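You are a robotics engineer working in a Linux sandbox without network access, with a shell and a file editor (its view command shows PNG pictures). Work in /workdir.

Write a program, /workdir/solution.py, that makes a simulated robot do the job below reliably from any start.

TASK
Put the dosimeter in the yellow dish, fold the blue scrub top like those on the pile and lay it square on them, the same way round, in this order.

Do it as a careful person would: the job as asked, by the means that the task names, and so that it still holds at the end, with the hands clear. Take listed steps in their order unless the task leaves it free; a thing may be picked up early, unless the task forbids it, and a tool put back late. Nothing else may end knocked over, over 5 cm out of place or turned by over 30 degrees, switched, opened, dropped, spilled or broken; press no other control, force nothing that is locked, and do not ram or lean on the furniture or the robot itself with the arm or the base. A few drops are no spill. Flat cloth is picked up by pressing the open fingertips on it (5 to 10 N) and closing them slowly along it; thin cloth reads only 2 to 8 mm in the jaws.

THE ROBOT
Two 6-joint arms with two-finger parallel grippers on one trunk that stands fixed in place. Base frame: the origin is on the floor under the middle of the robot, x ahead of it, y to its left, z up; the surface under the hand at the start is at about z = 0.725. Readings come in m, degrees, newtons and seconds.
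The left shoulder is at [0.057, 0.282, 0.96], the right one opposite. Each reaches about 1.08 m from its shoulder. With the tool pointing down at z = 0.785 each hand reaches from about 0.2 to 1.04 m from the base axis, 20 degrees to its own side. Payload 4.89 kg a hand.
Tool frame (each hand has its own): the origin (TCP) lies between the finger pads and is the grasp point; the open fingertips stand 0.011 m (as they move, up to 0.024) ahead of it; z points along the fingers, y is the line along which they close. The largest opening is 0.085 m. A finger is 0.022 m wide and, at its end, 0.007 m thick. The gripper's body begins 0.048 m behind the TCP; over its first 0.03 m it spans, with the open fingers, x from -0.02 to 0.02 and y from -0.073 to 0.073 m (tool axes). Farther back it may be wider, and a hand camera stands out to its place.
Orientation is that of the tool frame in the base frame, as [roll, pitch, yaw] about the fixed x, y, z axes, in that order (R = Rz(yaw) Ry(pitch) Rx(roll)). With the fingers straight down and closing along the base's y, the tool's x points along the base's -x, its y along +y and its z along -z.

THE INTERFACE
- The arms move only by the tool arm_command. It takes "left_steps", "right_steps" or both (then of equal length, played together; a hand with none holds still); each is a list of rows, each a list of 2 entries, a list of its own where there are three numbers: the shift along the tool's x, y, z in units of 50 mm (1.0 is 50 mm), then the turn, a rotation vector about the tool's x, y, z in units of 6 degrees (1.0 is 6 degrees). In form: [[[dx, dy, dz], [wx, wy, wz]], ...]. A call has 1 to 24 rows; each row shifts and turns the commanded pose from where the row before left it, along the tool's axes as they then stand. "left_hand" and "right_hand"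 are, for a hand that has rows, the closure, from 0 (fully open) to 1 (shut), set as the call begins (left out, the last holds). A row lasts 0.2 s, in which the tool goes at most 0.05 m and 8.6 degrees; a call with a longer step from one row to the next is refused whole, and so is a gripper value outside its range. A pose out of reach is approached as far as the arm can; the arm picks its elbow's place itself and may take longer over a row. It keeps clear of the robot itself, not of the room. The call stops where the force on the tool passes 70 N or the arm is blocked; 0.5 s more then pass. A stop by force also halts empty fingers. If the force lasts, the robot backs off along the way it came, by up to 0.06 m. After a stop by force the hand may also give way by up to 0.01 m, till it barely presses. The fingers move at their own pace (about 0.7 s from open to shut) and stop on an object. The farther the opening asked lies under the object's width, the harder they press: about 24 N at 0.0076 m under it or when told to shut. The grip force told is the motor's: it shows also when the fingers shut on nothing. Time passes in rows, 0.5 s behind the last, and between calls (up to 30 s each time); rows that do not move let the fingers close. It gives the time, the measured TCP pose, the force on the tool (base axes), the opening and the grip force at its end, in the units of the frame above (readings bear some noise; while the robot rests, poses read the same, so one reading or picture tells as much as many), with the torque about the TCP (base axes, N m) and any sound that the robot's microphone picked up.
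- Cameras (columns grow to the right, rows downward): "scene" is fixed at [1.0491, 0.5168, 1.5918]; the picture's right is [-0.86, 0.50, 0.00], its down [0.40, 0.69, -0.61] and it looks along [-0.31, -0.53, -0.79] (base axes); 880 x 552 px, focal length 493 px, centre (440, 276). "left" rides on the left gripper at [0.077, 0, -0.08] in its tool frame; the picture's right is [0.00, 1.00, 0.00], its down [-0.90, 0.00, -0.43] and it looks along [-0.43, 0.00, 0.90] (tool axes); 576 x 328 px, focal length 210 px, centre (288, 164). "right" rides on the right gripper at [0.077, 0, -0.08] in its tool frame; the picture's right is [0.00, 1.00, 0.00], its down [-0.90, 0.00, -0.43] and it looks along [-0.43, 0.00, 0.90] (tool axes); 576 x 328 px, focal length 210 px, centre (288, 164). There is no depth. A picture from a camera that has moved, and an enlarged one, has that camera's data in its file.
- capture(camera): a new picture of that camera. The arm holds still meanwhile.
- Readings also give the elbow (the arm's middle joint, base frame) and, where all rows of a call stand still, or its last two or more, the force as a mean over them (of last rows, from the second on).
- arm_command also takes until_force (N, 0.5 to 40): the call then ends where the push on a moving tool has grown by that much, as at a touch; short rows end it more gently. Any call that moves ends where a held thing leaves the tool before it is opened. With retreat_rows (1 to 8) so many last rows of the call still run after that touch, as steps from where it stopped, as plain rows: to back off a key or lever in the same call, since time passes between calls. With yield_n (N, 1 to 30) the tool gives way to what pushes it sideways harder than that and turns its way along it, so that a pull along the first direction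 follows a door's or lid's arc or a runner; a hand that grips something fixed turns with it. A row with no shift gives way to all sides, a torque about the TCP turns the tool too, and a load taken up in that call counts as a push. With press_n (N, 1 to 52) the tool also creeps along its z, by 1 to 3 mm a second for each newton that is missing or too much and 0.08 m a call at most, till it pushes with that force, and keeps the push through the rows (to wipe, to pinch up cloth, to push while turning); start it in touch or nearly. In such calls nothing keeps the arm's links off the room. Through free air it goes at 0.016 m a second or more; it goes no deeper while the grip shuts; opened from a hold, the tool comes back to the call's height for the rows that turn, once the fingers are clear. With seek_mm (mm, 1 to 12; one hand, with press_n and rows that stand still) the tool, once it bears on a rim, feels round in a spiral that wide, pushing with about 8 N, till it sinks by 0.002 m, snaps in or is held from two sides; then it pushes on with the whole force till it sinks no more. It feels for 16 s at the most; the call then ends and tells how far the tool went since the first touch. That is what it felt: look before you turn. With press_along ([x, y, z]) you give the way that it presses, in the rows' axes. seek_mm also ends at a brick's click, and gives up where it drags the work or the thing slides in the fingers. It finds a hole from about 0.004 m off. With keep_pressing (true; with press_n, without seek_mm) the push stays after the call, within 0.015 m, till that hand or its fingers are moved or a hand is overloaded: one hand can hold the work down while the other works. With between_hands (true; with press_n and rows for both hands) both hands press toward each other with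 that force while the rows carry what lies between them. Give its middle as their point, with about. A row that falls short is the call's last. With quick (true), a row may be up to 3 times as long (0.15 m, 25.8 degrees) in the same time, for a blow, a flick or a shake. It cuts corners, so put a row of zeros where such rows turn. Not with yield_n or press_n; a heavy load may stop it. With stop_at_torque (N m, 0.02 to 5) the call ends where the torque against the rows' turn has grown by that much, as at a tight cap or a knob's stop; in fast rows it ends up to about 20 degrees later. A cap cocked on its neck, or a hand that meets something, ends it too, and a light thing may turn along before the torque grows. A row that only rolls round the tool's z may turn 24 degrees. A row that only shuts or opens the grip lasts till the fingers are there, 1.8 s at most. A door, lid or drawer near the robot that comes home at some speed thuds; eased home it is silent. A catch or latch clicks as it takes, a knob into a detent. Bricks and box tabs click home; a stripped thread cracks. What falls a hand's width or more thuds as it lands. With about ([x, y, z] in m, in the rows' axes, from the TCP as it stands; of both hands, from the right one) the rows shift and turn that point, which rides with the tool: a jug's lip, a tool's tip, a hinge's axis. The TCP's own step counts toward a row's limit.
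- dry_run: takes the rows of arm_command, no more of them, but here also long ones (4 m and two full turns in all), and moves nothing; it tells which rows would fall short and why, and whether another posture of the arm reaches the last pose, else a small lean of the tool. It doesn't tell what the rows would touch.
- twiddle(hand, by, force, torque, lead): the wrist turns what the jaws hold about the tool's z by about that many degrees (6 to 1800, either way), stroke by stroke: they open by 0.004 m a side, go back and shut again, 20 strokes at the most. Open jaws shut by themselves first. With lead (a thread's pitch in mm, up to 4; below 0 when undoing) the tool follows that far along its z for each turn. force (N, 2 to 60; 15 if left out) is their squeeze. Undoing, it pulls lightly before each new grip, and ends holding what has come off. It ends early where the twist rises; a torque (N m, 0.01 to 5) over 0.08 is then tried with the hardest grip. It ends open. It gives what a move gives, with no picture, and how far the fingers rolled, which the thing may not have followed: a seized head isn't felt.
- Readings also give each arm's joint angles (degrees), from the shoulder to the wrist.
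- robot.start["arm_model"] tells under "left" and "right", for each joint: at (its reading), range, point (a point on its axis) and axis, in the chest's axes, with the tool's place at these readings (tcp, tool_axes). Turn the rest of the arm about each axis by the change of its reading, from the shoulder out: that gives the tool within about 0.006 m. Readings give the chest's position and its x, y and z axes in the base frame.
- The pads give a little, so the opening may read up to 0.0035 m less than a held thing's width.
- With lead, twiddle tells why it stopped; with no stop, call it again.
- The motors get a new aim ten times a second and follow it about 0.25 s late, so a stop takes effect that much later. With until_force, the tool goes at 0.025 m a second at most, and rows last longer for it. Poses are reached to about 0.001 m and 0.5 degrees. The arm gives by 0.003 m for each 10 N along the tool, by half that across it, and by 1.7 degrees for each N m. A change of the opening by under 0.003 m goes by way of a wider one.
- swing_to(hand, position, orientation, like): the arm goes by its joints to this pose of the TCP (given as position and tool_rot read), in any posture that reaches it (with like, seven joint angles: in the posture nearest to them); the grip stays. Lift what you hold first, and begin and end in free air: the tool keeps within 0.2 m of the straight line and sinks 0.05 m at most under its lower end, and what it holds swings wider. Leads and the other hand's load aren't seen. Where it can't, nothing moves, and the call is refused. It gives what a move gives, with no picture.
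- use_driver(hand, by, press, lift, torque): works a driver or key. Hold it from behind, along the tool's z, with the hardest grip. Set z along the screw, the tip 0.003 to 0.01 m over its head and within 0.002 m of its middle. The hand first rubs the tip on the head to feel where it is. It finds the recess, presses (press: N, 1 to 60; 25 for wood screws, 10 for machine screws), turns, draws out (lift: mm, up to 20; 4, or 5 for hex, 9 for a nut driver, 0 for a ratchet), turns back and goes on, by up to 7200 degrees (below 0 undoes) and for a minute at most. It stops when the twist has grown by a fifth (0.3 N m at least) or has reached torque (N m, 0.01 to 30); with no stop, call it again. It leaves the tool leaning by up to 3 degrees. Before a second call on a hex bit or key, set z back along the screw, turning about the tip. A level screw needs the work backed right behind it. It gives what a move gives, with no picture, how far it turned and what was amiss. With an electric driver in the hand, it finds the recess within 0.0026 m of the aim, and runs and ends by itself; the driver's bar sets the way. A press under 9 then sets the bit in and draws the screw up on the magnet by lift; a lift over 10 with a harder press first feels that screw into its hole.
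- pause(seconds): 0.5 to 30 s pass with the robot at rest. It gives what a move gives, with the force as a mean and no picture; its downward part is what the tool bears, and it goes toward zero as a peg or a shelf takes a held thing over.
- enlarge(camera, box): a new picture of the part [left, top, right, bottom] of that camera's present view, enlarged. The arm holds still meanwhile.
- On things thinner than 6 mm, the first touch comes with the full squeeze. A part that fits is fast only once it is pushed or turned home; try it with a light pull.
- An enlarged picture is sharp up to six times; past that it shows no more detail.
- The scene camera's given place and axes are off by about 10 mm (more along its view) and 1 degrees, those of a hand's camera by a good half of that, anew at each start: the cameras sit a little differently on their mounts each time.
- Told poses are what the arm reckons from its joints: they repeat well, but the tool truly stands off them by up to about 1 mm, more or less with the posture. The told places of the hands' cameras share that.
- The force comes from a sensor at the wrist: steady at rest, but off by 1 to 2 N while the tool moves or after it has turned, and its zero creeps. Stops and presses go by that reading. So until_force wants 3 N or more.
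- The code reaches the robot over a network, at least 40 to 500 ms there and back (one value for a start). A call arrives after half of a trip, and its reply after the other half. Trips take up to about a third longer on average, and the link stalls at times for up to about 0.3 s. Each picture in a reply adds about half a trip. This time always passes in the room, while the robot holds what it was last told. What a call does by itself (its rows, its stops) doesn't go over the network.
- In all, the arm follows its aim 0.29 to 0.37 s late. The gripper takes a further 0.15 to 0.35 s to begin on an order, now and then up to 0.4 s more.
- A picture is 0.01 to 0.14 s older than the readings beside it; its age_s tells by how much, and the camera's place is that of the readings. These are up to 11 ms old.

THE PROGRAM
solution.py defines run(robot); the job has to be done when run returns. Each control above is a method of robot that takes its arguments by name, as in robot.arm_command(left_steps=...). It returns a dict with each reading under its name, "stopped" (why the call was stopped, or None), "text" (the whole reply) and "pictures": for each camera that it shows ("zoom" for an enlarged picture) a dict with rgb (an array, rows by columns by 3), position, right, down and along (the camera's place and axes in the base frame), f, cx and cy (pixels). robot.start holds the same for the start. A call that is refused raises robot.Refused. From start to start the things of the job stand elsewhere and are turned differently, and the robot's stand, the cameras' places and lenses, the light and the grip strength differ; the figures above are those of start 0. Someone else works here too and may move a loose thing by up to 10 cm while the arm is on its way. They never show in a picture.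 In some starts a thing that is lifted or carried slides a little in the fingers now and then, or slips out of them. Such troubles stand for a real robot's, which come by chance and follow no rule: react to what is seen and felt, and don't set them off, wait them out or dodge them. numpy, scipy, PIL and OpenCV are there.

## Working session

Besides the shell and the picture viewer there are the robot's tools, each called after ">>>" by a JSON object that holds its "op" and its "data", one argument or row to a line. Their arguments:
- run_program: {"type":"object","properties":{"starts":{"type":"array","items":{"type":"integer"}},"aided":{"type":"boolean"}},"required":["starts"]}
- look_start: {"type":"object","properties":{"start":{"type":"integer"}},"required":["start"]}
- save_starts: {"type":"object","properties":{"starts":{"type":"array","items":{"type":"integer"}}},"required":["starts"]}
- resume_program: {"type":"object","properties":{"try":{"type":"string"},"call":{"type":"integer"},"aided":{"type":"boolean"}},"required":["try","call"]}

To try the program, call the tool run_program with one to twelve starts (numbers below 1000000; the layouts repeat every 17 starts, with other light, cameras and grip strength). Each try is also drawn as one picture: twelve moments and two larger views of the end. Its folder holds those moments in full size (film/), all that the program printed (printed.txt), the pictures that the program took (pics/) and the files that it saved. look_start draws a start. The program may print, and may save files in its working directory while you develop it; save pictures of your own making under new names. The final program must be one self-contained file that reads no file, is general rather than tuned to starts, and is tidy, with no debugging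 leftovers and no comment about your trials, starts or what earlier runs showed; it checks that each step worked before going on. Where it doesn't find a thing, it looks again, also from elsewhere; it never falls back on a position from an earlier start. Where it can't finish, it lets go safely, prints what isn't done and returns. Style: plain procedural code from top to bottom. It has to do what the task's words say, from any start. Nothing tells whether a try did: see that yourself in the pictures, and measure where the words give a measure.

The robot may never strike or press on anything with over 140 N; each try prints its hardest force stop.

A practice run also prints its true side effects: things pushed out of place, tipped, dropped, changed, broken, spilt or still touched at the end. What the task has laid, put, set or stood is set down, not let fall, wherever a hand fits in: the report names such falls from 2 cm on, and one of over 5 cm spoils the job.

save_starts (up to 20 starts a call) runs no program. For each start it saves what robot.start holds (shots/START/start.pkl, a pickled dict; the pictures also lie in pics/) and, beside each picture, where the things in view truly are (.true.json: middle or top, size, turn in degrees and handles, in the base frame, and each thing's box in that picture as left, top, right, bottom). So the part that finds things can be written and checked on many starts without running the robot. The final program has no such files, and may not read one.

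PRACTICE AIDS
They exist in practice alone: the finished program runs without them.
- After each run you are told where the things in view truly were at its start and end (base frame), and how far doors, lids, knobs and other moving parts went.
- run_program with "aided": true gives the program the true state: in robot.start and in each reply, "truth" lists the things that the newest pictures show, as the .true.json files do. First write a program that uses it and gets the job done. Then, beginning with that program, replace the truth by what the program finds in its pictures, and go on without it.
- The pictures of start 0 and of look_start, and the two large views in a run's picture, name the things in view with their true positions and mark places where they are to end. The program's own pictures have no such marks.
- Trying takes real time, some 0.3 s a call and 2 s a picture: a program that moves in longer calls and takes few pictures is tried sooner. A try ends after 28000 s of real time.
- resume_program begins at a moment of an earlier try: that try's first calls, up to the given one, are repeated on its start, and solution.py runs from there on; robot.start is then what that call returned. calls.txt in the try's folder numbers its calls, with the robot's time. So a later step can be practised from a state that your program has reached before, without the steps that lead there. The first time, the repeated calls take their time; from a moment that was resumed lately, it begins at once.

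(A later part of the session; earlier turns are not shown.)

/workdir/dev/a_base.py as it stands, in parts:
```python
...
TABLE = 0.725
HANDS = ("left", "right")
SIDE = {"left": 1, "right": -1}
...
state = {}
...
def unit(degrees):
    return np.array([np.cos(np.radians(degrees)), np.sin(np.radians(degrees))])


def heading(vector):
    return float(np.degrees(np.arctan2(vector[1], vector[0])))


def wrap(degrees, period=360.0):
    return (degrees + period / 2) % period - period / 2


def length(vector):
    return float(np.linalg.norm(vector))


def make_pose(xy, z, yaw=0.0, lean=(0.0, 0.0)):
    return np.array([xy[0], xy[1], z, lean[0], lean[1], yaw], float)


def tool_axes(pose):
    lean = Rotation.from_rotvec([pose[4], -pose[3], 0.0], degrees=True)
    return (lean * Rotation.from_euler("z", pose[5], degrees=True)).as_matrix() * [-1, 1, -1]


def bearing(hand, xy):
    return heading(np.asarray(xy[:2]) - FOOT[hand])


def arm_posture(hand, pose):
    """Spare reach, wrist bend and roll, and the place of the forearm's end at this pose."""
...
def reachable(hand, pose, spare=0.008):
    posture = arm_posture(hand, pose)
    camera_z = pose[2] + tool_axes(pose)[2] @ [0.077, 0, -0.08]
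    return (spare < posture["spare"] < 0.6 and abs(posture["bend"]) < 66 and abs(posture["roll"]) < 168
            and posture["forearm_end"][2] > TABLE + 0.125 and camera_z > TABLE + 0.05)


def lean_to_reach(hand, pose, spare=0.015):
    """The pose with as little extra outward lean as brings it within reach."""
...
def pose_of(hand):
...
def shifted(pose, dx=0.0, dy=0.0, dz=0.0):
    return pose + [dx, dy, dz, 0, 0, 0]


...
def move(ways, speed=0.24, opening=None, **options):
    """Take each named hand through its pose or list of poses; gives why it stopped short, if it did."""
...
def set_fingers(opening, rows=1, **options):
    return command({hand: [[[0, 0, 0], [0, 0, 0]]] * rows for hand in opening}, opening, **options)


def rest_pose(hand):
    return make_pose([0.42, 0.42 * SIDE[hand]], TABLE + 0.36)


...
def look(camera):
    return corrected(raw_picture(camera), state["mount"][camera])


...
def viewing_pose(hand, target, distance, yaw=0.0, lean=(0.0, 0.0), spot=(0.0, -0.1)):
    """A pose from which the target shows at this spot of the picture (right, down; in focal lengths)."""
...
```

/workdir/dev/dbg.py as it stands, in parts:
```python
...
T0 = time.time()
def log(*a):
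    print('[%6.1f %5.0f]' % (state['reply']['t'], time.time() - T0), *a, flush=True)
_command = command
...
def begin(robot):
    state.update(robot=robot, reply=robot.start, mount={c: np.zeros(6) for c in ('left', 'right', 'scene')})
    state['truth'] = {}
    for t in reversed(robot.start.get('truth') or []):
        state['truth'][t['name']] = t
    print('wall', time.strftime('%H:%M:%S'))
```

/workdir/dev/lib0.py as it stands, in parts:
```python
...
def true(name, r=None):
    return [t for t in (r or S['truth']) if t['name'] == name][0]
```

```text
truly, at the end (base frame, m): dosimeter middle [0.765, -0.252, 0.733], turned 4.0 degrees; dosimeter dish top [0.672, -0.759, 0.729], turned -99.0 degrees; blue scrub top middle [0.847, 0.021, 0.764], its own corners (two of the hem, then the upper outer ends) [[0.732, 0.086, 0.727], [0.805, 0.048, 0.727], [0.822, -0.044, 0.726], [0.79, 0.154, 0.726]], the middle of its top edge [0.964, -0.01, 0.727], 14% lying open; folded blue scrub top middle [0.828, -0.488, 0.754], turned -93.0 degrees; folded blue scrub top middle [0.833, -0.489, 0.734], turned -96.0 degrees
 l [0.418, 0.419, 1.09, -0.0, 0.0, 0.0] F[-0.6, -0.3, 0.4] g0.0851 {'quick': True} 
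[  13.5    25] pic14 right ([[0.732, 0.086, 0.727], [0.805, 0.048, 0.727], [0.822, -0.044, 0.726], [0.79, 0.154, 0.726]], [0.964, -0.01, 0.727], 0.14, 0.837)
[  13.5    25] {'centre': array([ 0.76717694, -0.25260471]), 'size': array([0.02863042, 0.05010288]), 'along': 93.39711546897888} [0.765, -0.252, 0.733]
[  15.6    28] call15 6 rows sim 2.1 real 3 r [0.538, -0.27, 0.981, 0.0, 0.0, 94.0] F[-2.3, 1.6, 0.6] g0.0851 {'quick': True} 
[  15.6    29] pic16 right ([[0.732, 0.086, 0.727], [0.805, 0.048, 0.727], [0.822, -0.044, 0.726], [0.79, 0.154, 0.726]], [0.964, -0.01, 0.727], 0.14, 0.837)
[  15.6    29] {'centre': array([ 0.77136865, -0.24887698]), 'size': array([0.02800371, 0.04863107]), 'along': 93.5917010307312} [0.765, -0.252, 0.733]
[  17.9    32] call17 3 rows sim 2.3 real 3 r [0.763, -0.214, 0.898, -0.0, -0.0, 94.0] F[-2.8, 2.3, 0.8] g0.0851 {'quick': True} 
[  17.9    33] pic18 right ([[0.732, 0.086, 0.727], [0.805, 0.048, 0.727], [0.822, -0.044, 0.726], [0.79, 0.154, 0.726]], [0.964, -0.01, 0.727], 0.14, 0.837)
[  17.9    33] {'centre': array([ 0.76608081, -0.24867079]), 'size': array([0.02906998, 0.0501042 ]), 'along': 94.75556516647339} [0.765, -0.252, 0.733]
[  21.1    37] call19 6 rows sim 3.2 real 4 r [0.761, -0.253, 0.887, 0.0, -0.0, 13.0] F[-0.5, 0.4, 0.2] g0.0851 {'quick': True} 
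[  21.1    38] pic20 right ([[0.732, 0.086, 0.727], [0.805, 0.048, 0.727], [0.822, -0.044, 0.726], [0.79, 0.154, 0.726]], [0.964, -0.01, 0.727], 0.14, 0.837)
[  21.1    38] {'centre': array([ 0.76891986, -0.25243224]), 'size': array([0.02888894, 0.05014643]), 'along': 93.72677946090698} [0.765, -0.252, 0.733]
[  22.9    40] call21 5 rows sim 1.8 real 2 r [0.781, -0.288, 0.898, 0.0, -0.0, -67.0] F[1.9, -0.9, -0.6] g0.0851 {'quick': True} 
[  22.9    41] pic22 right ([[0.732, 0.086, 0.727], [0.805, 0.048, 0.727], [0.822, -0.044, 0.726], [0.79, 0.154, 0.726]], [0.964, -0.01, 0.727], 0.14, 0.837)
[  22.9    41] {'centre': array([ 0.76381531, -0.25445084]), 'size': array([0.02896082, 0.0495232 ]), 'along': 93.75121760368347} [0.765, -0.252, 0.733]
[  24.4    43] call23 3 rows sim 1.5 real 2 r [0.555, -0.339, 0.981, 1.0, 0.0, -66.0] F[1.7, -1.3, -0.5] g0.0851 {'quick': True} 
[  24.4    44] pic24 right ([[0.732, 0.086, 0.727], [0.805, 0.048, 0.727], [0.822, -0.044, 0.726], [0.79, 0.154, 0.726]], [0.964, -0.01, 0.727], 0.14, 0.837)
[  24.4    44] None [0.765, -0.252, 0.733]
wall 22:28:36

start 14: the program ran to its end; ended at 34 s after 24 calls; force stops 0; side effects: none; picture: runs/003_start14/film.png
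truly, at the start (base frame, m): dosimeter middle [0.804, 0.18, 0.733], turned -124.0 degrees; dosimeter dish top [0.76, -0.39, 0.729], turned -101.0 degrees; blue scrub top middle [0.948, 0.441, 0.764], its own corners (two of the hem, then the upper outer ends) [[0.828, 0.497, 0.727], [0.904, 0.465, 0.727], [0.928, 0.375, 0.726], [0.881, 0.57, 0.726]], the middle of its top edge [1.067, 0.42, 0.727], 14% lying open; folded blue scrub top middle [0.871, -0.14, 0.754], turned -84.0 degrees; folded blue scrub top middle [0.874, -0.131, 0.734], turned -87.0 degrees; yellow dish middle [0.76, -0.39, 0.736], turned -101.0 degrees
truly, at the end (base frame, m): dosimeter middle [0.804, 0.18, 0.733], turned -124.0 degrees; dosimeter dish top [0.76, -0.39, 0.729], turned -101.0 degrees; blue scrub top middle [0.948, 0.441, 0.764], its own corners (two of the hem, then the upper outer ends) [[0.828, 0.497, 0.727], [0.904, 0.465, 0.727], [0.928, 0.375, 0.726], [0.881, 0.57, 0.726]], the middle of its top edge [1.067, 0.42, 0.727], 14% lying open; folded blue scrub top middle [0.871, -0.14, 0.754], turned -84.0 degrees; folded blue scrub top middle [0.874, -0.131, 0.734], turned -87.0 degrees
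0] F[-0.8, -1.7, 0.3] g0.0852 l [0.421, 0.421, 1.086, -0.0, -0.0, -0.0] F[-0.1, -0.3, -0.6] g0.0852 {'quick': True} 
[  20.8    34] pic14 right ([[0.828, 0.497, 0.727], [0.904, 0.465, 0.727], [0.928, 0.375, 0.726], [0.881, 0.57, 0.726]], [1.067, 0.42, 0.727], 0.14, 0.837)
[  20.8    35] None [0.804, 0.18, 0.733]
[  23.5    37] call15 6 rows sim 2.7 real 3 r [0.608, 0.067, 0.981, -0.0, 0.0, 119.0] F[-2.5, -4.9, -0.2] g0.0852 {'quick': True} 
[  23.5    39] pic16 right ([[0.828, 0.497, 0.727], [0.904, 0.465, 0.727], [0.928, 0.375, 0.726], [0.881, 0.57, 0.726]], [1.067, 0.42, 0.727], 0.14, 0.837)
[  23.5    39] {'centre': array([0.80611682, 0.18543965]), 'size': array([0.02835156, 0.04953375]), 'along': 145.21725845336914} [0.804, 0.18, 0.733]
[  25.5    41] call17 3 rows sim 2.0 real 2 r [0.759, 0.193, 0.897, 9.0, 7.0, 119.0] F[-2.2, -4.8, 0.7] g0.0852 {'quick': True} 
[  25.5    43] pic18 right ([[0.828, 0.497, 0.727], [0.904, 0.465, 0.727], [0.928, 0.375, 0.726], [0.881, 0.57, 0.726]], [1.067, 0.42, 0.727], 0.14, 0.837)
[  25.5    43] {'centre': array([0.80296533, 0.18177478]), 'size': array([0.0285911 , 0.04900172]), 'along': 145.54508590698242} [0.804, 0.18, 0.733]
[  29.0    46] call19 6 rows sim 3.5 real 3 r [0.776, 0.16, 0.882, 10.0, 8.0, 39.0] F[-0.9, -2.3, 0.1] g0.0852 {'quick': True} 
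[  29.0    48] pic20 right ([[0.828, 0.497, 0.727], [0.904, 0.465, 0.727], [0.928, 0.375, 0.726], [0.881, 0.57, 0.726]], [1.067, 0.42, 0.727], 0.14, 0.837)
[  29.0    48] {'centre': array([0.80745264, 0.1806973 ]), 'size': array([0.02844086, 0.04957216]), 'along': 146.00718688964844} [0.804, 0.18, 0.733]
[  31.5    51] call21 6 rows sim 2.5 real 3 r [0.81, 0.133, 0.897, 9.0, 8.0, -41.0] F[0.8, 2.1, 0.1] g0.0852 {'quick': True} 
[  31.5    52] pic22 right ([[0.828, 0.497, 0.727], [0.904, 0.465, 0.727], [0.928, 0.375, 0.726], [0.881, 0.57, 0.726]], [1.067, 0.42, 0.727], 0.14, 0.837)
[  31.5    52] {'centre': array([0.80600073, 0.17643117]), 'size': array([0.02840907, 0.04899571]), 'along': 146.17255783081055} [0.804, 0.18, 0.733]
[  33.5    54] call23 3 rows sim 2.0 real 2 r [0.651, 0.011, 0.981, 1.0, 0.0, -41.0] F[0.6, 1.9, -0.2] g0.0852 {'quick': True} 
[  33.5    55] pic24 right ([[0.828, 0.497, 0.727], [0.904, 0.465, 0.727], [0.928, 0.375, 0.726], [0.881, 0.57, 0.726]], [1.067, 0.42, 0.727], 0.14, 0.837)
[  33.5    55] {'centre': array([0.80558069, 0.17687207]), 'size': array([0.02757358, 0.0491764 ]), 'along': 146.43052673339844} [0.804, 0.18, 0.733]
wall 22:28:45

start 16: the program ran to its end; ended at 39 s after 24 calls; force stops 0; side effects: none; picture: runs/003_start16/film.png
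truly, at the start (base frame, m): dosimeter middle [0.731, 0.184, 0.733], turned 113.0 degrees; dosimeter dish top [0.778, -0.326, 0.729], turned -114.0 degrees; blue scrub top middle [0.857, 0.532, 0.764], its own corners (two of the hem, then the upper outer ends) [[0.735, 0.584, 0.727], [0.812, 0.554, 0.727], [0.84, 0.465, 0.726], [0.786, 0.658, 0.726]], the middle of its top edge [0.977, 0.514, 0.727], 14% lying open
truly, at the end (base frame, m): dosimeter middle [0.731, 0.184, 0.733], turned 113.0 degrees; dosimeter dish top [0.778, -0.326, 0.729], turned -114.0 degrees; blue scrub top middle [0.857, 0.532, 0.764], its own corners (two of the hem, then the upper outer ends) [[0.735, 0.584, 0.727], [0.812, 0.554, 0.727], [0.84, 0.465, 0.726], [0.786, 0.658, 0.726]], the middle of its top edge [0.977, 0.514, 0.727], 14% lying open; folded blue scrub top middle [0.876, -0.077, 0.754], turned -83.0 degrees; folded blue scrub top middle [0.879, -0.066, 0.734], turned -86.0 degrees

[  23.6    34] pic14 right ([[0.735, 0.584, 0.727], [0.812, 0.554, 0.727], [0.84, 0.465, 0.726], [0.786, 0.658, 0.726]], [0.977, 0.514, 0.727], 0.14, 0.837)
[  23.6    34] {'centre': array([0.73045215, 0.18897757]), 'size': array([0.02914281, 0.0485586 ]), 'along': 26.117422103881836} [0.731, 0.184, 0.733]
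[  26.5    37] call15 6 rows sim 2.9 real 3 r [0.541, 0.06, 0.981, 0.0, 0.0, 122.0] F[3.0, 6.5, 6.2] g0.0852 {'quick': True} 
[  26.5    38] pic16 right ([[0.735, 0.584, 0.727], [0.812, 0.554, 0.727], [0.84, 0.465, 0.726], [0.786, 0.658, 0.726]], [0.977, 0.514, 0.727], 0.14, 0.837)
[  26.5    38] {'centre': array([0.72222699, 0.18336064]), 'size': array([0.02816023, 0.04794499]), 'along': 23.296785354614258} [0.731, 0.184, 0.733]
[  29.1    40] call17 3 rows sim 2.6 real 2 r [0.701, 0.211, 0.897, 3.0, 2.0, 122.0] F[3.0, 5.4, 5.6] g0.0852 {'quick': True} 
[  29.1    42] pic18 right ([[0.735, 0.584, 0.727], [0.812, 0.554, 0.727], [0.84, 0.465, 0.726], [0.786, 0.658, 0.726]], [0.977, 0.514, 0.727], 0.14, 0.837)
[  29.1    42] {'centre': array([0.72612299, 0.18575705]), 'size': array([0.027416  , 0.04704163]), 'along': 23.34879493713379} [0.731, 0.184, 0.733]
[  32.0    44] call19 6 rows sim 2.9 real 3 r [0.721, 0.174, 0.887, 3.0, 3.0, 42.0] F[0.7, 2.6, 2.6] g0.0852 {'quick': True} 
[  32.0    46] pic20 right ([[0.735, 0.584, 0.727], [0.812, 0.554, 0.727], [0.84, 0.465, 0.726], [0.786, 0.658, 0.726]], [0.977, 0.514, 0.727], 0.14, 0.837)
[  32.0    46] {'centre': array([0.73034717, 0.18878871]), 'size': array([0.02763665, 0.04739574]), 'along': 23.42486572265625} [0.731, 0.184, 0.733]
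[  35.2    49] call21 6 rows sim 3.2 real 3 r [0.754, 0.152, 0.899, 3.0, 3.0, -38.0] F[-0.8, -1.3, -2.2] g0.0852 {'quick': True} 
[  35.2    50] pic22 right ([[0.735, 0.584, 0.727], [0.812, 0.554, 0.727], [0.84, 0.465, 0.726], [0.786, 0.658, 0.726]], [0.977, 0.514, 0.727], 0.14, 0.837)
[  35.2    50] {'centre': array([0.73572675, 0.18505737]), 'size': array([0.02773693, 0.04712233]), 'along': 23.684968948364258} [0.731, 0.184, 0.733]
[  38.5    53] call23 3 rows sim 3.3 real 3 r [0.59, 0.008, 0.981, -0.0, 0.0, -38.0] F[-0.9, -1.6, -2.6] g0.0852 {'quick': True} 
[  38.5    54] pic24 right ([[0.735, 0.584, 0.727], [0.812, 0.554, 0.727], [0.84, 0.465, 0.726], [0.786, 0.658, 0.726]], [0.977, 0.514, 0.727], 0.14, 0.837)
[  38.5    54] {'centre': array([0.73254327, 0.18325629]), 'size': array([0.02813668, 0.04839407]), 'along': 23.400053024291992} [0.731, 0.184, 0.733]
wall 22:29:26
```

```bash
cd /workdir/dev; python3 - <<'E'
s=open('dbg.py').read()
s=s.replace("""    print('[%6.1f %5.0f]' % (state['reply']['t'], time.time() - T0), *a, flush=True)""","""    with open('log.txt', 'a') as f:
        print('[%6.1f %5.0f]' % (state['reply']['t'], time.time() - T0), *a, file=f)""").replace("    print('wall', time.strftime('%H:%M:%S'))\n","")
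open('dbg.py','w').write(s)
E
cat > e3.py <<'E'

VAR = {649.5: (0, 'press', None, -0.095), 510.0: (0, 'pos', 'low', -0.094), 492.7: (2, 'press', 'low', -0.222), 579.6: (0, 'pos', 1, -0.289), 532.3: (0, 'press', 'same', -0.203), 546.7: (3, 'pos', 2, -0.488)}
def corners():
    return np.array(state['truth']['blue scrub top']['own_corners'])
def top_views(yp):
    move({'left': viewing_pose('left', np.array([0.78, yp + 0.55, TABLE]), 0.6, 0, (-10, 0), (0, -0.2)), 'right': rest_pose('right')}, speed=0.45)
    look('left'); look('scene')
def run(robot):
    begin(robot)
    k, mode, second, yp = VAR[robot.start['pictures']['scene']['f']]
    c = corners()[k]; mid = np.array(state['truth']['blue scrub top']['centre'])
    inward = (mid - c)[:2] / length((mid - c)[:2])
    g = lean_to_reach('left', make_pose(c[:2] + 0.012 * inward, TABLE + 0.021, wrap(heading(inward), 180)))
    move({'left': [shifted(g, dz=0.16)], 'right': [rest_pose('right')]}, opening={'left': 0.045})
    look('left')
    if mode == 'press':
        move({'left': [shifted(g, dz=0.03), shifted(g, dz=0.012), shifted(g, dz=0.004)]})
        set_fingers({'left': 0.045}, 3, press_n=7)
        set_fingers({'left': 0.0}, 3, press_n=7)
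    else:
        move({'left': [shifted(g, dz=0.03), shifted(g, dz=0.012), shifted(g, dz=0.004), g]})
        set_fingers({'left': 0.0}, 3)
    spot = np.array([0.66, max(yp + 0.38, 0.12)])
    H = make_pose(spot, 1.76, 0, 115 * unit(bearing('left', spot)))
    V = viewing_pose('right', np.append(spot, 1.25), 0.62, 72, 62 * unit(72), (0, 0))
    log(reachable('left', H), V)
    up = make_pose((g[:2] + spot) / 2, 1.05, g[5] / 2, (20, 0))
    move({'left': [up, H], 'right': [(V + rest_pose('right')) / 2, V]}, speed=0.4)
    look('scene'); look('right')
    cs = corners()
    if second is None:
        V2 = viewing_pose('right', np.append(spot, 1.25), 0.45, 45, 62 * unit(45), (0, 0))
        move({'right': V2}); look('right')
        move({'left': [make_pose([0.75, yp + 0.5], 1.3, 0, (50, 0)), make_pose([0.8, yp + 0.95], TABLE + 0.04)]})
        set_fingers({'left': 0.06}, 2)
        move({'left': shifted(pose_of('left'), dz=0.15)}, opening={'left': 0.085})
        top_views(yp); top_views(yp + 0.05)
        return
    if second == 'low':
        second = int(np.argmin(cs[:, 2]))
    if second == 'same':
        second = 2 + int(np.argmax(cs[2:, 2]))
    p = cs[second]
    b = bearing('right', p)
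    lean = float(np.clip(35 + (p[2] - 0.74) * 300, 35, 80))
    G = make_pose(p, max(p[2] + 0.015, TABLE + 0.025), b if lean > 60 else b - 160, lean * unit(b))
    back = G.copy(); back[:3] -= 0.12 * tool_axes(G)[:, 2]
    move({'right': [shifted(back, -0.05, -0.1, 0.1), back]}, speed=0.4)
    look('right')
    p = corners()[second]
    G[:3] = p + [0, 0, 0.015]; G[2] = max(G[2], TABLE + 0.025)
    move({'right': G}); look('right')
    set_fingers({'right': 0.0}, 3)
    span = length(G[:3] - H[:3])
    log('span', span)
    yl = min(yp + 0.22 + span, yp + 0.93); yr = yl - span
    L = make_pose([0.45, yl], 1.3, 0, (50, -10)); R = make_pose([0.45, yr], 1.3, G[5] - b, (50, 10))
    move({'left': [(H + L) / 2, L], 'right': [shifted((G + R) / 2, dz=0.1), R]}, speed=0.3)
    look('scene'); look('right')
    ways = {}
    for h, P in (('left', L), ('right', R)):
        end = make_pose([0.93 if yp > -0.25 else 1.0, P[1]], TABLE + (0.075 if P[1] < yp + 0.18 else 0.04), P[5], 30 * unit(bearing(h, [0.93, P[1]])))
        ways[h] = [make_pose([0.55, P[1]], 1.0, P[5], end[3:5]), shifted(end, -0.15, 0, 0.07), end]
    move(ways)
    look('scene')
    set_fingers({'left': 0.06, 'right': 0.06}, 2)
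    move({h: shifted(pose_of(h), -0.03, 0, 0.15) for h in HANDS}, opening={'left': 0.085, 'right': 0.085})
    top_views(yp)
E
cat a_base.py dbg.py e3.py > ../solution.py
cat > mock.py <<'E'
"""Kinematic stand-in for the robot: checks rows and reach, returns the start pictures."""
import sys, pickle, json, numpy as np, importlib.util
from scipy.spatial.transform import Rotation
def load(path='/workdir/solution.py'):
    sp=importlib.util.spec_from_file_location('sol',path); m=importlib.util.module_from_spec(sp); sp.loader.exec_module(m); return m
class Refused(Exception): pass
class Mock:
    Refused=Refused
    def __init__(s,m,start):
        s.m=m; s.start=pickle.load(open(f'/workdir/shots/{start}/start.pkl','rb'))
        s.start['truth']=sum([json.load(open(f'/workdir/shots/{start}/pics/000_{c}.true.json'))['things'] for c in ('scene','left','right')],[])
        s.r=dict(s.start); s.n=0
    def arm_command(s,**k):
        r=dict(s.r); m=s.m; s.n+=1; lens=set()
        for h in ('left','right'):
            rows=k.get(h+'_steps')
            if not rows:
                assert h+'_hand' not in k; continue
            lens.add(len(rows)); assert len(rows)<=24
            p=np.array(r[h+'_position']); R=Rotation.from_euler('xyz',r[h+'_tool_rot'],degrees=True); bad=None
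            for i,(d,w) in enumerate(rows):
                q=3 if k.get('quick') else 1
                assert np.linalg.norm(d)<=1.0*q and np.linalg.norm(w)*6<=8.6*q,(d,w)
                p=p+R.apply(np.array(d)*.05); R=R*Rotation.from_rotvec(np.array(w)*6,degrees=True)
                r[h+'_position']=p.tolist(); r[h+'_tool_rot']=R.as_euler('xyz',degrees=True).tolist()
                old=m.state['reply']; m.state['reply']=r; P=m.pose_of(h); m.state['reply']=old
                po=m.arm_posture(h,P); j=list(r[h+'_joint angles']); j[-1]=po['roll']; j[0]=po['roll']-m.SIDE[h]*P[5]; r[h+'_joint angles']=j
                if not m.reachable(h,P,0.002): bad=(i,P.round(2).tolist(),{a:np.round(b,3).tolist() for a,b in po.items()})
            if bad: print('  UNREACH',s.n,h,bad)
            if h+'_hand' in k: r[h+'_finger_gap']=max(0.004,0.085*(1-k[h+'_hand']))
        assert len(lens)==1
        r['t']+=0.2*lens.pop()+1.0; r['stopped']=None; s.r=r; return r
    def capture(s,camera): return dict(s.r)
    def pause(s,seconds): s.r=dict(s.r,t=s.r['t']+seconds); return s.r
if __name__=='__main__':
    import warnings; warnings.simplefilter('ignore')
    for st in sys.argv[1:]:
        m=load(); rb=Mock(m,int(st)); print('start',st); m.run(rb); print(' t',rb.r['t'])
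E
python3 mock.py 4 12 0 3 1 13; rm -f log.txt
```

```text
start 4
 t 27.8
start 12
  UNREACH 5 right (15, [0.74, 0.38, 0.85, 22.65, 26.68, -110.33], {'spare': -0.004, 'ahead': 0.821, 'bend': -4.831, 'roll': 153.067, 'forearm_end': [0.677, 0.121, 0.99]})
  UNREACH 6 right (2, [0.78, 0.43, 0.75, 22.65, 26.68, -110.33], {'spare': -0.076, 'ahead': 0.89, 'bend': -4.492, 'roll': 153.559, 'forearm_end': [0.723, 0.174, 0.891]})
  UNREACH 7 right (2, [0.78, 0.43, 0.75, 22.65, 26.68, -110.33], {'spare': -0.076, 'ahead': 0.89, 'bend': -4.492, 'roll': 153.559, 'forearm_end': [0.723, 0.174, 0.891]})
  UNREACH 8 left (11, [0.51, 0.68, 1.43, 67.78, -14.3, 0.0], {'spare': 0.22, 'ahead': 0.259, 'bend': -68.849, 'roll': -66.044, 'forearm_end': [0.132, 0.669, 1.498]})
  UNREACH 8 right (15, [0.45, -0.19, 1.3, 50.0, 10.0, -160.0], {'spare': 0.364, 'ahead': 0.183, 'bend': 2.326, 'roll': 173.196, 'forearm_end': [0.238, -0.375, 1.375]})
  UNREACH 9 right (9, [0.66, -0.19, 0.94, 29.02, 7.59, -160.0], {'spare': 0.374, 'ahead': 0.422, 'bend': -3.708, 'roll': 168.216, 'forearm_end': [0.479, -0.367, 1.095]})
 t 32.800000000000004
start 0
  UNREACH 7 right (2, [0.89, 0.31, 0.75, 26.24, 23.16, -118.57], {'spare': -0.057, 'ahead': 0.871, 'bend': -4.578, 'roll': 153.433, 'forearm_end': [0.787, 0.06, 0.891]})
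  UNREACH 8 right (2, [0.89, 0.31, 0.75, 26.24, 23.16, -118.57], {'spare': -0.057, 'ahead': 0.871, 'bend': -4.578, 'roll': 153.433, 'forearm_end': [0.787, 0.06, 0.891]})
  UNREACH 9 left (13, [0.5, 0.57, 1.42, 63.85, -19.01, 0.0], {'spare': 0.255, 'ahead': 0.186, 'bend': -66.082, 'roll': -60.567, 'forearm_end': [0.129, 0.593, 1.491]})
  UNREACH 9 right (0, [0.86, 0.28, 0.79, 27.43, 22.5, -120.64], {'spare': -0.016, 'ahead': 0.832, 'bend': -3.808, 'roll': 154.646, 'forearm_end': [0.76, 0.031, 0.927]})
 t 35.2
start 3
  UNREACH 8 left (11, [0.51, 0.49, 1.43, 65.1, -21.84, -0.0], {'spare': 0.28, 'ahead': 0.152, 'bend': -66.049, 'roll': -43.002, 'forearm_end': [0.135, 0.552, 1.475]})
 t 32.8
start 1
  UNREACH 9 left (11, [0.51, 0.57, 1.43, 66.17, -19.48, 0.0], {'spare': 0.252, 'ahead': 0.19, 'bend': -68.159, 'roll': -57.126, 'forearm_end': [0.133, 0.596, 1.492]})
 t 34.2
start 13
 t 33.800000000000004
```

```bash
cd /workdir/dev; sed -i "s/b - 160/b - 145/; s/L = make_pose(\[0.45, yl\], 1.3, 0, (50, -10))/L = make_pose([0.45, yl], 1.3, 0, 45 * unit(bearing('left', [0.45, yl])))/; s/move({'left': \[(H + L) \/ 2, L\]/move({'left': [make_pose((H + L)[:2] \/ 2, 1.53, 0, 70 * unit(bearing('left', (H + L) \/ 2))), L]/" e3.py; cat a_base.py dbg.py e3.py > ../solution.py; python3 mock.py 12 3 1 | cut -c1-150; rm -f log.txt
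```

```text
start 12
  UNREACH 5 right (14, [0.74, 0.38, 0.85, 22.65, 26.68, -95.33], {'spare': -0.004, 'ahead': 0.821, 'bend': -4.831, 'roll': 138.067, 'forearm_end': [0.
  UNREACH 6 right (2, [0.78, 0.43, 0.75, 22.65, 26.68, -95.33], {'spare': -0.076, 'ahead': 0.89, 'bend': -4.492, 'roll': 138.559, 'forearm_end': [0.72
  UNREACH 7 right (2, [0.78, 0.43, 0.75, 22.65, 26.68, -95.33], {'spare': -0.076, 'ahead': 0.89, 'bend': -4.492, 'roll': 138.559, 'forearm_end': [0.72
  UNREACH 8 right (0, [0.77, 0.4, 0.79, 24.17, 25.75, -98.09], {'spare': -0.034, 'ahead': 0.851, 'bend': -3.124, 'roll': 140.489, 'forearm_end': [0.69
 t 32.4
start 3
 t 32.6
start 1
 t 33.800000000000004
```

>>> {"op": "run_program", "data": {
  "starts": [4,12,0,3,1,13],
  "aided": true
}}

```text
start 4: the program ran to its end; ended at 30 s after 20 calls; force stops 0; side effects: none; picture: runs/004_start4/film.png
truly, at the start (base frame, m): dosimeter middle [0.672, 0.161, 0.733], turned -41.0 degrees; dosimeter dish top [0.657, -0.351, 0.729], turned -74.0 degrees; blue scrub top middle [0.86, 0.448, 0.764], its own corners (two of the hem, then the upper outer ends) [[0.731, 0.475, 0.727], [0.812, 0.461, 0.727], [0.856, 0.378, 0.726], [0.766, 0.558, 0.726]], the middle of its top edge [0.982, 0.453, 0.727], 14% lying open; folded blue scrub top middle [0.786, -0.095, 0.754], turned -92.0 degrees; folded blue scrub top middle [0.791, -0.095, 0.734], turned -95.0 degrees; yellow dish middle [0.657, -0.351, 0.736], turned -74.0 degrees
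truly, at the end (base frame, m): dosimeter middle [0.672, 0.161, 0.733], turned -41.0 degrees; dosimeter dish top [0.657, -0.351, 0.729], turned -74.0 degrees; blue scrub top middle [0.779, 0.531, 0.75], its own corners (two of the hem, then the upper outer ends) [[0.789, 0.848, 0.738], [0.771, 0.549, 0.761], [0.767, 0.363, 0.726], [0.714, 0.388, 0.762]], the middle of its top edge [0.732, 0.492, 0.727], 24% lying open; yellow dish middle [0.657, -0.351, 0.736], turned -74.0 degrees

start 12: the program ran to its end; ended at 33 s after 22 calls; force stops 0; side effects: none; picture: runs/004_start12/film.png
truly, at the start (base frame, m): dosimeter middle [0.747, 0.132, 0.733], turned -19.0 degrees; dosimeter dish top [0.766, -0.356, 0.729], turned -57.0 degrees; blue scrub top middle [0.792, 0.503, 0.764], its own corners (two of the hem, then the upper outer ends) [[0.663, 0.535, 0.727], [0.744, 0.517, 0.727], [0.785, 0.434, 0.726], [0.701, 0.616, 0.726]], the middle of its top edge [0.913, 0.504, 0.727], 14% lying open; folded blue scrub top middle [0.833, -0.094, 0.754], turned -95.0 degrees; folded blue scrub top middle [0.838, -0.097, 0.734], turned -98.0 degrees
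truly, at the end (base frame, m): dosimeter middle [0.747, 0.132, 0.733], turned -19.0 degrees; dosimeter dish top [0.766, -0.356, 0.729], turned -57.0 degrees; blue scrub top middle [0.883, 0.498, 0.735], its own corners (two of the hem, then the upper outer ends) [[1.013, 0.853, 0.732], [0.684, 0.567, 0.727], [1.004, 0.153, 0.732], [0.657, 0.589, 0.727]], the middle of its top edge [0.836, 0.258, 0.727], 42% lying open

start 0: the program ran to its end; ended at 44 s after 23 calls; force stops 0; side effects: none; picture: runs/004_start0/film.png
truly, at the start (base frame, m): dosimeter middle [0.78, 0.084, 0.733], turned -70.0 degrees; dosimeter dish top [0.823, -0.502, 0.729], turned -117.0 degrees; blue scrub top middle [0.915, 0.372, 0.764], its own corners (two of the hem, then the upper outer ends) [[0.805, 0.446, 0.727], [0.875, 0.402, 0.727], [0.886, 0.309, 0.726], [0.868, 0.509, 0.726]], the middle of its top edge [1.03, 0.333, 0.727], 14% lying open; folded blue scrub top middle [0.847, -0.222, 0.754], turned -86.0 degrees; folded blue scrub top middle [0.851, -0.215, 0.734], turned -88.0 degrees; yellow dish middle [0.823, -0.502, 0.736], turned -117.0 degrees
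truly, at the end (base frame, m): dosimeter middle [0.78, 0.084, 0.733], turned -70.0 degrees; dosimeter dish top [0.823, -0.502, 0.729], turned -117.0 degrees; blue scrub top middle [0.855, 0.406, 0.737], its own corners (two of the hem, then the upper outer ends) [[0.651, 0.375, 0.727], [0.821, 0.527, 0.727], [0.637, 0.591, 0.733], [0.969, 0.064, 0.735]], the middle of its top edge [0.726, 0.238, 0.727], 40% lying open

start 3: the program ran to its end; ended at 35 s after 22 calls; force stops 0; side effects: none; picture: runs/004_start3/film.png
truly, at the start (base frame, m): dosimeter middle [0.783, -0.059, 0.733], turned 4.0 degrees; dosimeter dish top [0.789, -0.549, 0.729], turned -114.0 degrees; blue scrub top middle [0.799, 0.213, 0.764], its own corners (two of the hem, then the upper outer ends) [[0.705, 0.307, 0.727], [0.765, 0.251, 0.727], [0.757, 0.158, 0.726], [0.78, 0.357, 0.726]], the middle of its top edge [0.903, 0.152, 0.727], 14% lying open; folded blue scrub top middle [0.82, -0.289, 0.754], turned -92.0 degrees; folded blue scrub top middle [0.825, -0.288, 0.734], turned -94.0 degrees
truly, at the end (base frame, m): dosimeter dish top [0.789, -0.549, 0.729], turned -114.0 degrees; blue scrub top middle [0.864, 0.024, 0.738], its own corners (two of the hem, then the upper outer ends) [[1.034, 0.383, 0.729], [1.029, -0.036, 0.749], [0.54, -0.104, 0.693], [0.977, -0.101, 0.726]], the middle of its top edge [0.735, -0.02, 0.761], 39% lying open

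start 1: the program ran to its end; ended at 42 s after 23 calls; force stops 0; side effects: none; picture: runs/004_start1/film.png
truly, at the start (base frame, m): dosimeter middle [0.769, 0.104, 0.733], turned 138.0 degrees; dosimeter dish top [0.819, -0.467, 0.729], turned -87.0 degrees; blue scrub top middle [0.869, 0.298, 0.764], its own corners (two of the hem, then the upper outer ends) [[0.744, 0.341, 0.727], [0.823, 0.317, 0.727], [0.856, 0.23, 0.726], [0.788, 0.419, 0.726]], the middle of its top edge [0.99, 0.289, 0.727], 14% lying open; folded blue scrub top middle [0.854, -0.203, 0.754], turned -88.0 degrees; folded blue scrub top middle [0.86, -0.198, 0.734], turned -91.0 degrees
truly, at the end (base frame, m): dosimeter dish top [0.819, -0.467, 0.729], turned -87.0 degrees; blue scrub top middle [0.773, 0.268, 0.716], its own corners (two of the hem, then the upper outer ends) [[0.977, 0.58, 0.727], [0.609, 0.516, 0.699], [0.586, 0.118, 0.534], [0.989, 0.091, 0.726]], the middle of its top edge [0.752, -0.033, 0.728], 63% lying open

start 13: the program ran to its end; ended at 34 s after 22 calls; force stops 0; side effects: none; picture: runs/004_start13/film.png
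truly, at the start (base frame, m): dosimeter middle [0.765, -0.252, 0.733], turned 4.0 degrees; dosimeter dish top [0.672, -0.759, 0.729], turned -99.0 degrees; blue scrub top middle [0.847, 0.021, 0.764], its own corners (two of the hem, then the upper outer ends) [[0.732, 0.086, 0.727], [0.805, 0.048, 0.727], [0.822, -0.044, 0.726], [0.79, 0.154, 0.726]], the middle of its top edge [0.964, -0.01, 0.727], 14% lying open; folded blue scrub top middle [0.828, -0.488, 0.754], turned -93.0 degrees; folded blue scrub top middle [0.833, -0.489, 0.734], turned -96.0 degrees
truly, at the end (base frame, m): dosimeter middle [0.765, -0.252, 0.733], turned 4.0 degrees; dosimeter dish top [0.672, -0.759, 0.729], turned -99.0 degrees; blue scrub top middle [0.884, 0.044, 0.734], its own corners (two of the hem, then the upper outer ends) [[0.613, 0.272, 0.727], [0.54, -0.137, 0.714], [1.001, -0.279, 0.726], [1.0, 0.267, 0.742]], the middle of its top edge [0.884, 0.024, 0.727], 66% lying open
```

```bash
cd /workdir; cut -c1-230 runs/004_start4/log.txt; echo; cut -c1-230 runs/004_start12/log.txt; for s in 0 3 1 13; do echo $s; grep -E "pic[5-9] right|pic1[2-4] right|span" runs/004_start$s/log.txt | cut -c1-200; done; ls runs/004_start12/pics | grep png | tr '\n' ' '
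cat > dev/sheet.py <<'E'
import sys,glob,cv2,numpy as np,os
def sheet(paths,out,cols=3,w=576,h=340,flip=True):
    ims=[]
    for p in paths:
        im=cv2.imread(p)
        if flip and ('_left' in p or '_right' in p) : im=im[::-1,::-1]
        s=min(w/im.shape[1],h/im.shape[0]); im=cv2.resize(im,None,fx=s,fy=s,interpolation=cv2.INTER_AREA)
        o=np.zeros((h,w,3),'u1'); o[:im.shape[0],:im.shape[1]]=im[:h,:w]
        cv2.putText(o,p.split('runs/')[-1].replace('pics/','')[:-4],(4,14),0,.45,(0,0,255),1); ims.append(o)
    while len(ims)%cols: ims.append(ims[0]*0)
    cv2.imwrite(out,np.vstack([np.hstack(ims[i:i+cols]) for i in range(0,len(ims),cols)]))
if __name__=='__main__':
    cols,w,h=map(int,sys.argv[1].split(','))
    sheet(sys.argv[2:],'/workdir/pics/s.png',cols,w,h)
E
P=""; for s in 4 12 0 3 1 13; do R=($(ls runs/004_start$s/pics/*right.png)); L=($(ls runs/004_start$s/pics/*left.png)); P="$P ${R[1]} ${R[-1]} ${L[-1]}"; done; python3 dev/sheet.py 3,576,328 $P
```

```text
[   2.1     3] call1 7 rows sim 2.1 real 3 l [0.743, 0.473, 0.906, -0.0, 0.0, -12.0] F[-0.4, -0.9, 0.0] g0.0452 r [0.42, -0.42, 1.085, 0.0, 0.0, -0.0] F[0.1, 0.0, 0.0] g0.0853  
[   2.1     4] pic2 left ([[0.731, 0.475, 0.727], [0.812, 0.461, 0.727], [0.856, 0.378, 0.726], [0.766, 0.558, 0.726]], [0.982, 0.453, 0.727], 0.14, 0.837)
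[   4.0    20] call3 5 rows sim 1.9 real 16 l [0.743, 0.472, 0.751, -0.0, 0.0, -12.0] F[0.0, -0.4, 2.8] g0.0452  
[   5.3    41] call4 3 rows sim 1.3 real 21 l [0.743, 0.471, 0.75, 0.0, 0.0, -12.0] F[0.0, -0.4, 6.3] g0.0456 {'press_n': 7} 
[   7.4    79] call5 3 rows sim 2.1 real 38 l [0.744, 0.473, 0.752, 1.0, 0.0, -12.0] F[0.8, 1.5, 6.9] g0.0041 {'press_n': 7} 
[   7.4    79] True [ 0.50158481 -0.20255182  1.30706856 19.15905365 58.96550401 72.        ]
[  11.1   154] call6 14 rows sim 3.7 real 75 l [0.667, 0.29, 1.758, 112.0, -25.0, 1.0] F[-3.3, -1.8, -4.2] g0.0041 r [0.5, -0.202, 1.307, 19.0, 59.0, 72.0] F[2.8, 0.3, -0.9] g0.0853 {'quick': True} 
[  11.1   157] pic7 scene ([[0.691, 0.284, 1.764], [0.656, 0.213, 1.406], [0.726, 0.265, 1.077], [0.659, 0.238, 1.286]], [0.676, 0.329, 1.142], 0.07, 1.799)
[  11.1   159] pic8 right ([[0.691, 0.284, 1.764], [0.649, 0.211, 1.409], [0.696, 0.264, 1.077], [0.65, 0.247, 1.286]], [0.665, 0.336, 1.142], 0.07, 1.799)
[  13.6   184] call9 8 rows sim 2.5 real 25 r [0.417, 0.042, 1.301, 44.0, 44.0, 45.0] F[2.5, 0.0, -0.3] g0.0853  
[  13.6   186] pic10 right ([[0.691, 0.285, 1.764], [0.669, 0.212, 1.404], [0.717, 0.281, 1.076], [0.678, 0.247, 1.283]], [0.675, 0.334, 1.141], 0.07, 1.798)
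[  19.2   251] call11 24 rows sim 5.6 real 66 l [0.8, 0.828, 0.803, 4.0, 0.0, -0.0] F[0.4, -1.2, 0.8] g0.0037  
[  21.0   274] call12 1 rows sim 1.8 real 22 l [0.804, 0.858, 0.769, 0.0, 0.0, -0.0] F[-0.3, -1.0, 0.6] g0.0037  
[  24.0   302] call13 2 rows sim 3.0 real 28 l [0.804, 0.859, 0.768, 0.0, 0.0, 0.0] F[0.2, 0.3, -0.1] g0.0609  
[  25.5   313] call14 4 rows sim 1.5 real 11 l [0.805, 0.858, 0.918, 0.0, 0.0, 0.0] F[-0.2, -0.2, -0.6] g0.0853  
[  28.6   317] call15 7 rows sim 3.1 real 4 l [0.727, 0.452, 1.228, -2.0, 1.0, -0.0] F[0.0, -0.4, -0.1] g0.0853 r [0.421, -0.419, 1.085, 0.0, -0.0, 0.0] F[0.0, 0.4, 0.0] g0.0853 {'quick': True} 
[  28.6   318] pic16 left ([[0.789, 0.848, 0.738], [0.771, 0.549, 0.761], [0.767, 0.363, 0.726], [0.714, 0.388, 0.762]], [0.732, 0.492, 0.727], 0.24, 0.81)
[  28.6   319] pic17 scene ([[0.789, 0.848, 0.738], [0.771, 0.549, 0.761], [0.767, 0.363, 0.726], [0.714, 0.388, 0.762]], [0.732, 0.492, 0.727], 0.24, 0.81)
[  29.7   320] call18 1 rows sim 1.1 real 1 l [0.728, 0.496, 1.23, -2.0, 1.0, -0.0] F[0.0, -0.7, 0.0] g0.0853 r [0.42, -0.42, 1.086, 0.0, -0.0, -0.0] F[0.0, -0.5, 0.2] g0.0853 {'quick': True} 
[  29.7   321] pic19 left ([[0.789, 0.848, 0.738], [0.771, 0.549, 0.761], [0.767, 0.363, 0.726], [0.714, 0.388, 0.762]], [0.732, 0.492, 0.727], 0.24, 0.81)
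[  29.7   322] pic20 scene ([[0.789, 0.848, 0.738], [0.771, 0.549, 0.761], [0.767, 0.363, 0.726], [0.714, 0.388, 0.762]], [0.732, 0.492, 0.727], 0.24, 0.81)

[   2.1     3] call1 7 rows sim 2.1 real 3 l [0.674, 0.533, 0.906, -0.0, -0.0, -14.0] F[0.3, 0.4, -0.3] g0.0452 r [0.42, -0.42, 1.085, 0.0, 0.0, -0.0] F[-0.4, -0.9, 0.1] g0.0852  
[   2.1     4] pic2 left ([[0.663, 0.535, 0.727], [0.744, 0.517, 0.727], [0.785, 0.434, 0.726], [0.701, 0.616, 0.726]], [0.913, 0.504, 0.727], 0.14, 0.837)
[   4.2    21] call3 6 rows sim 2.1 real 17 l [0.676, 0.534, 0.75, 0.0, 1.0, -14.0] F[-0.8, 0.3, 7.0] g0.0464  
[   6.3    61] call4 3 rows sim 2.1 real 40 l [0.677, 0.534, 0.752, 1.0, 1.0, -14.0] F[1.3, 2.5, 12.7] g0.0044  
[   6.3    61] True [ 0.50158481 -0.20155182  1.30706856 19.15905365 58.96550401 72.        ]
[  10.2   144] call5 15 rows sim 3.9 real 83 l [0.669, 0.287, 1.755, 112.0, -25.0, 1.0] F[7.0, 1.9, 6.4] g0.0040 r [0.502, -0.202, 1.306, 19.0, 59.0, 72.0] F[0.7, 0.3, -2.0] g0.0852 {'quick': True} 
[  10.2   147] pic6 scene ([[0.694, 0.28, 1.761], [0.699, 0.22, 1.407], [0.704, 0.335, 1.081], [0.645, 0.219, 1.299]], [0.641, 0.243, 1.157], 0.07, 1.797)
[  10.2   150] pic7 right ([[0.694, 0.28, 1.76], [0.686, 0.219, 1.407], [0.703, 0.335, 1.08], [0.624, 0.222, 1.3]], [0.626, 0.246, 1.157], 0.07, 1.796)
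[  12.8   176] call8 7 rows sim 2.6 real 26 r [0.626, 0.246, 1.118, 52.0, 61.0, 50.0] F[-0.4, 0.7, -1.4] g0.0852 {'quick': True} 
[  12.8   178] pic9 right ([[0.694, 0.281, 1.76], [0.706, 0.225, 1.405], [0.735, 0.341, 1.082], [0.655, 0.226, 1.296]], [0.657, 0.255, 1.153], 0.07, 1.796)
[  14.7   197] call10 4 rows sim 1.9 real 19 r [0.736, 0.34, 1.097, 52.0, 61.0, 50.0] F[-0.3, 0.8, -1.4] g0.0852  
[  14.7   199] pic11 right ([[0.694, 0.28, 1.76], [0.673, 0.225, 1.406], [0.741, 0.339, 1.081], [0.624, 0.264, 1.294]], [0.642, 0.303, 1.149], 0.07, 1.796)
[  17.7   228] call12 3 rows sim 3.0 real 29 r [0.736, 0.34, 1.097, 52.0, 61.0, 50.0] F[-0.4, 0.5, -1.8] g0.0028  
[  17.7   228] span 0.6694915981548984
[  20.9   287] call13 12 rows sim 3.2 real 60 l [0.451, 0.796, 1.301, 32.0, 31.0, 0.0] F[1.1, -5.9, 0.7] g0.0040 r [0.449, 0.127, 1.299, 50.0, 10.0, 0.0] F[-0.5, 7.3, -2.2] g0.0036 {'quick': True} 
[  20.9   291] pic14 scene ([[0.46, 0.81, 1.278], [0.493, 0.558, 1.023], [0.449, 0.131, 1.275], [0.39, 0.565, 1.004]], [0.455, 0.245, 1.193], 0.19, 1.346)
[  20.9   296] pic15 right ([[0.46, 0.81, 1.277], [0.492, 0.558, 1.023], [0.449, 0.131, 1.275], [0.391, 0.551, 1.005]], [0.447, 0.241, 1.19], 0.18, 1.345)
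[  25.4   359] call16 17 rows sim 4.5 real 63 l [0.929, 0.797, 0.765, 28.0, 12.0, -0.0] F[1.3, -3.8, 2.0] g0.0040 r [0.929, 0.129, 0.768, 26.0, 16.0, -0.0] F[-1.2, 4.6, -1.2] g0.0032  
[  25.4   361] pic17 scene ([[0.936, 0.803, 0.737], [0.685, 0.558, 0.727], [0.919, 0.135, 0.745], [0.659, 0.58, 0.727]], [0.83, 0.241, 0.727], 0.37, 0.811)
[  28.0   393] call18 2 rows sim 2.6 real 32 l [0.929, 0.797, 0.765, 28.0, 12.0, -0.0] F[1.8, 0.4, 1.9] g0.0604 r [0.929, 0.129, 0.767, 26.0, 16.0, -0.0] F[-0.5, 0.1, -0.8] g0.0596  
[  29.6   407] call19 4 rows sim 1.6 real 13 l [0.9, 0.798, 0.915, 28.0, 12.0, -0.0] F[1.7, 0.4, 1.4] g0.0852 r [0.901, 0.126, 0.916, 26.0, 16.0, -0.0] F[-0.5, -0.3, -1.0] g0.0852  
[  32.4   409] call20 9 rows sim 2.8 real 2 l [0.726, 0.451, 1.228, -2.0, 1.0, -0.0] F[-0.1, -0.4, -0.2] g0.0852 r [0.42, -0.421, 1.084, 0.0, 1.0, 0.0] F[0.2, -0.9, -0.8] g0.0852 {'quick': True} 
[  32.4   410] pic21 left ([[1.013, 0.853, 0.732], [0.684, 0.567, 0.727], [1.004, 0.153, 0.732], [0.657, 0.589, 0.727]], [0.836, 0.258, 0.727], 0.42, 0.78)
[  32.4   411] pic22 scene ([[1.013, 0.853, 0.732], [0.684, 0.567, 0.727], [1.004, 0.153, 0.732], [0.657, 0.589, 0.727]], [0.836, 0.258, 0.727], 0.42, 0.78)
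0
[  16.7   321] pic8 right ([[0.703, 0.125, 1.407], [0.703, 0.126, 1.631], [0.717, 0.133, 1.457], [0.612, 0.166, 1.218]], [0.728, 0.179, 1.345], 0.09, 1.799)
[  21.8   373] pic12 right ([[0.707, 0.125, 1.407], [0.703, 0.126, 1.63], [0.72, 0.133, 1.457], [0.623, 0.165, 1.216]], [0.735, 0.175, 1.345], 0.09, 1.799)
[  26.7   416] span 0.5301905317902236
3
[  10.0   171] pic7 right ([[0.686, 0.108, 1.762], [0.683, 0.077, 1.394], [0.682, 0.122, 1.075], [0.71, 0.08, 1.293]], [0.611, 0.177, 1.158], 0.07, 1.795)
[  13.0   200] pic9 right ([[0.686, 0.109, 1.762], [0.678, 0.074, 1.394], [0.686, 0.106, 1.076], [0.702, 0.067, 1.292]], [0.629, 0.191, 1.157], 0.07, 1.795)
[  18.7   253] span 0.35445874231001856
1
[  13.1   192] pic8 right ([[0.689, 0.158, 1.756], [0.726, 0.114, 1.404], [0.734, 0.206, 1.083], [0.694, 0.118, 1.297]], [0.646, 0.14, 1.149], 0.07, 1.799)
[  19.3   244] pic12 right ([[0.689, 0.159, 1.756], [0.731, 0.116, 1.404], [0.731, 0.211, 1.083], [0.702, 0.116, 1.297]], [0.664, 0.149, 1.149], 0.07, 1.799)
[  23.6   280] span 0.45412002818638175
13
[  12.1   193] pic7 right ([[0.655, 0.123, 1.406], [0.576, 0.051, 1.177], [0.74, 0.026, 1.224], [0.688, 0.095, 1.757]], [0.694, 0.202, 1.509], 0.08, 1.797)
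[  14.8   227] pic9 right ([[0.667, 0.12, 1.403], [0.588, 0.049, 1.174], [0.745, -0.002, 1.228], [0.688, 0.095, 1.756]], [0.713, 0.192, 1.502], 0.09, 1.796)
[  19.9   291] span 0.5379572473719451
000_left.png 000_right.png 000_scene.png 002_left.png 007_scene.png 008_right.png 010_right.png 012_right.png 016_scene.png 017_right.png 019_scene.png 024_left.png 025_scene.png 
```

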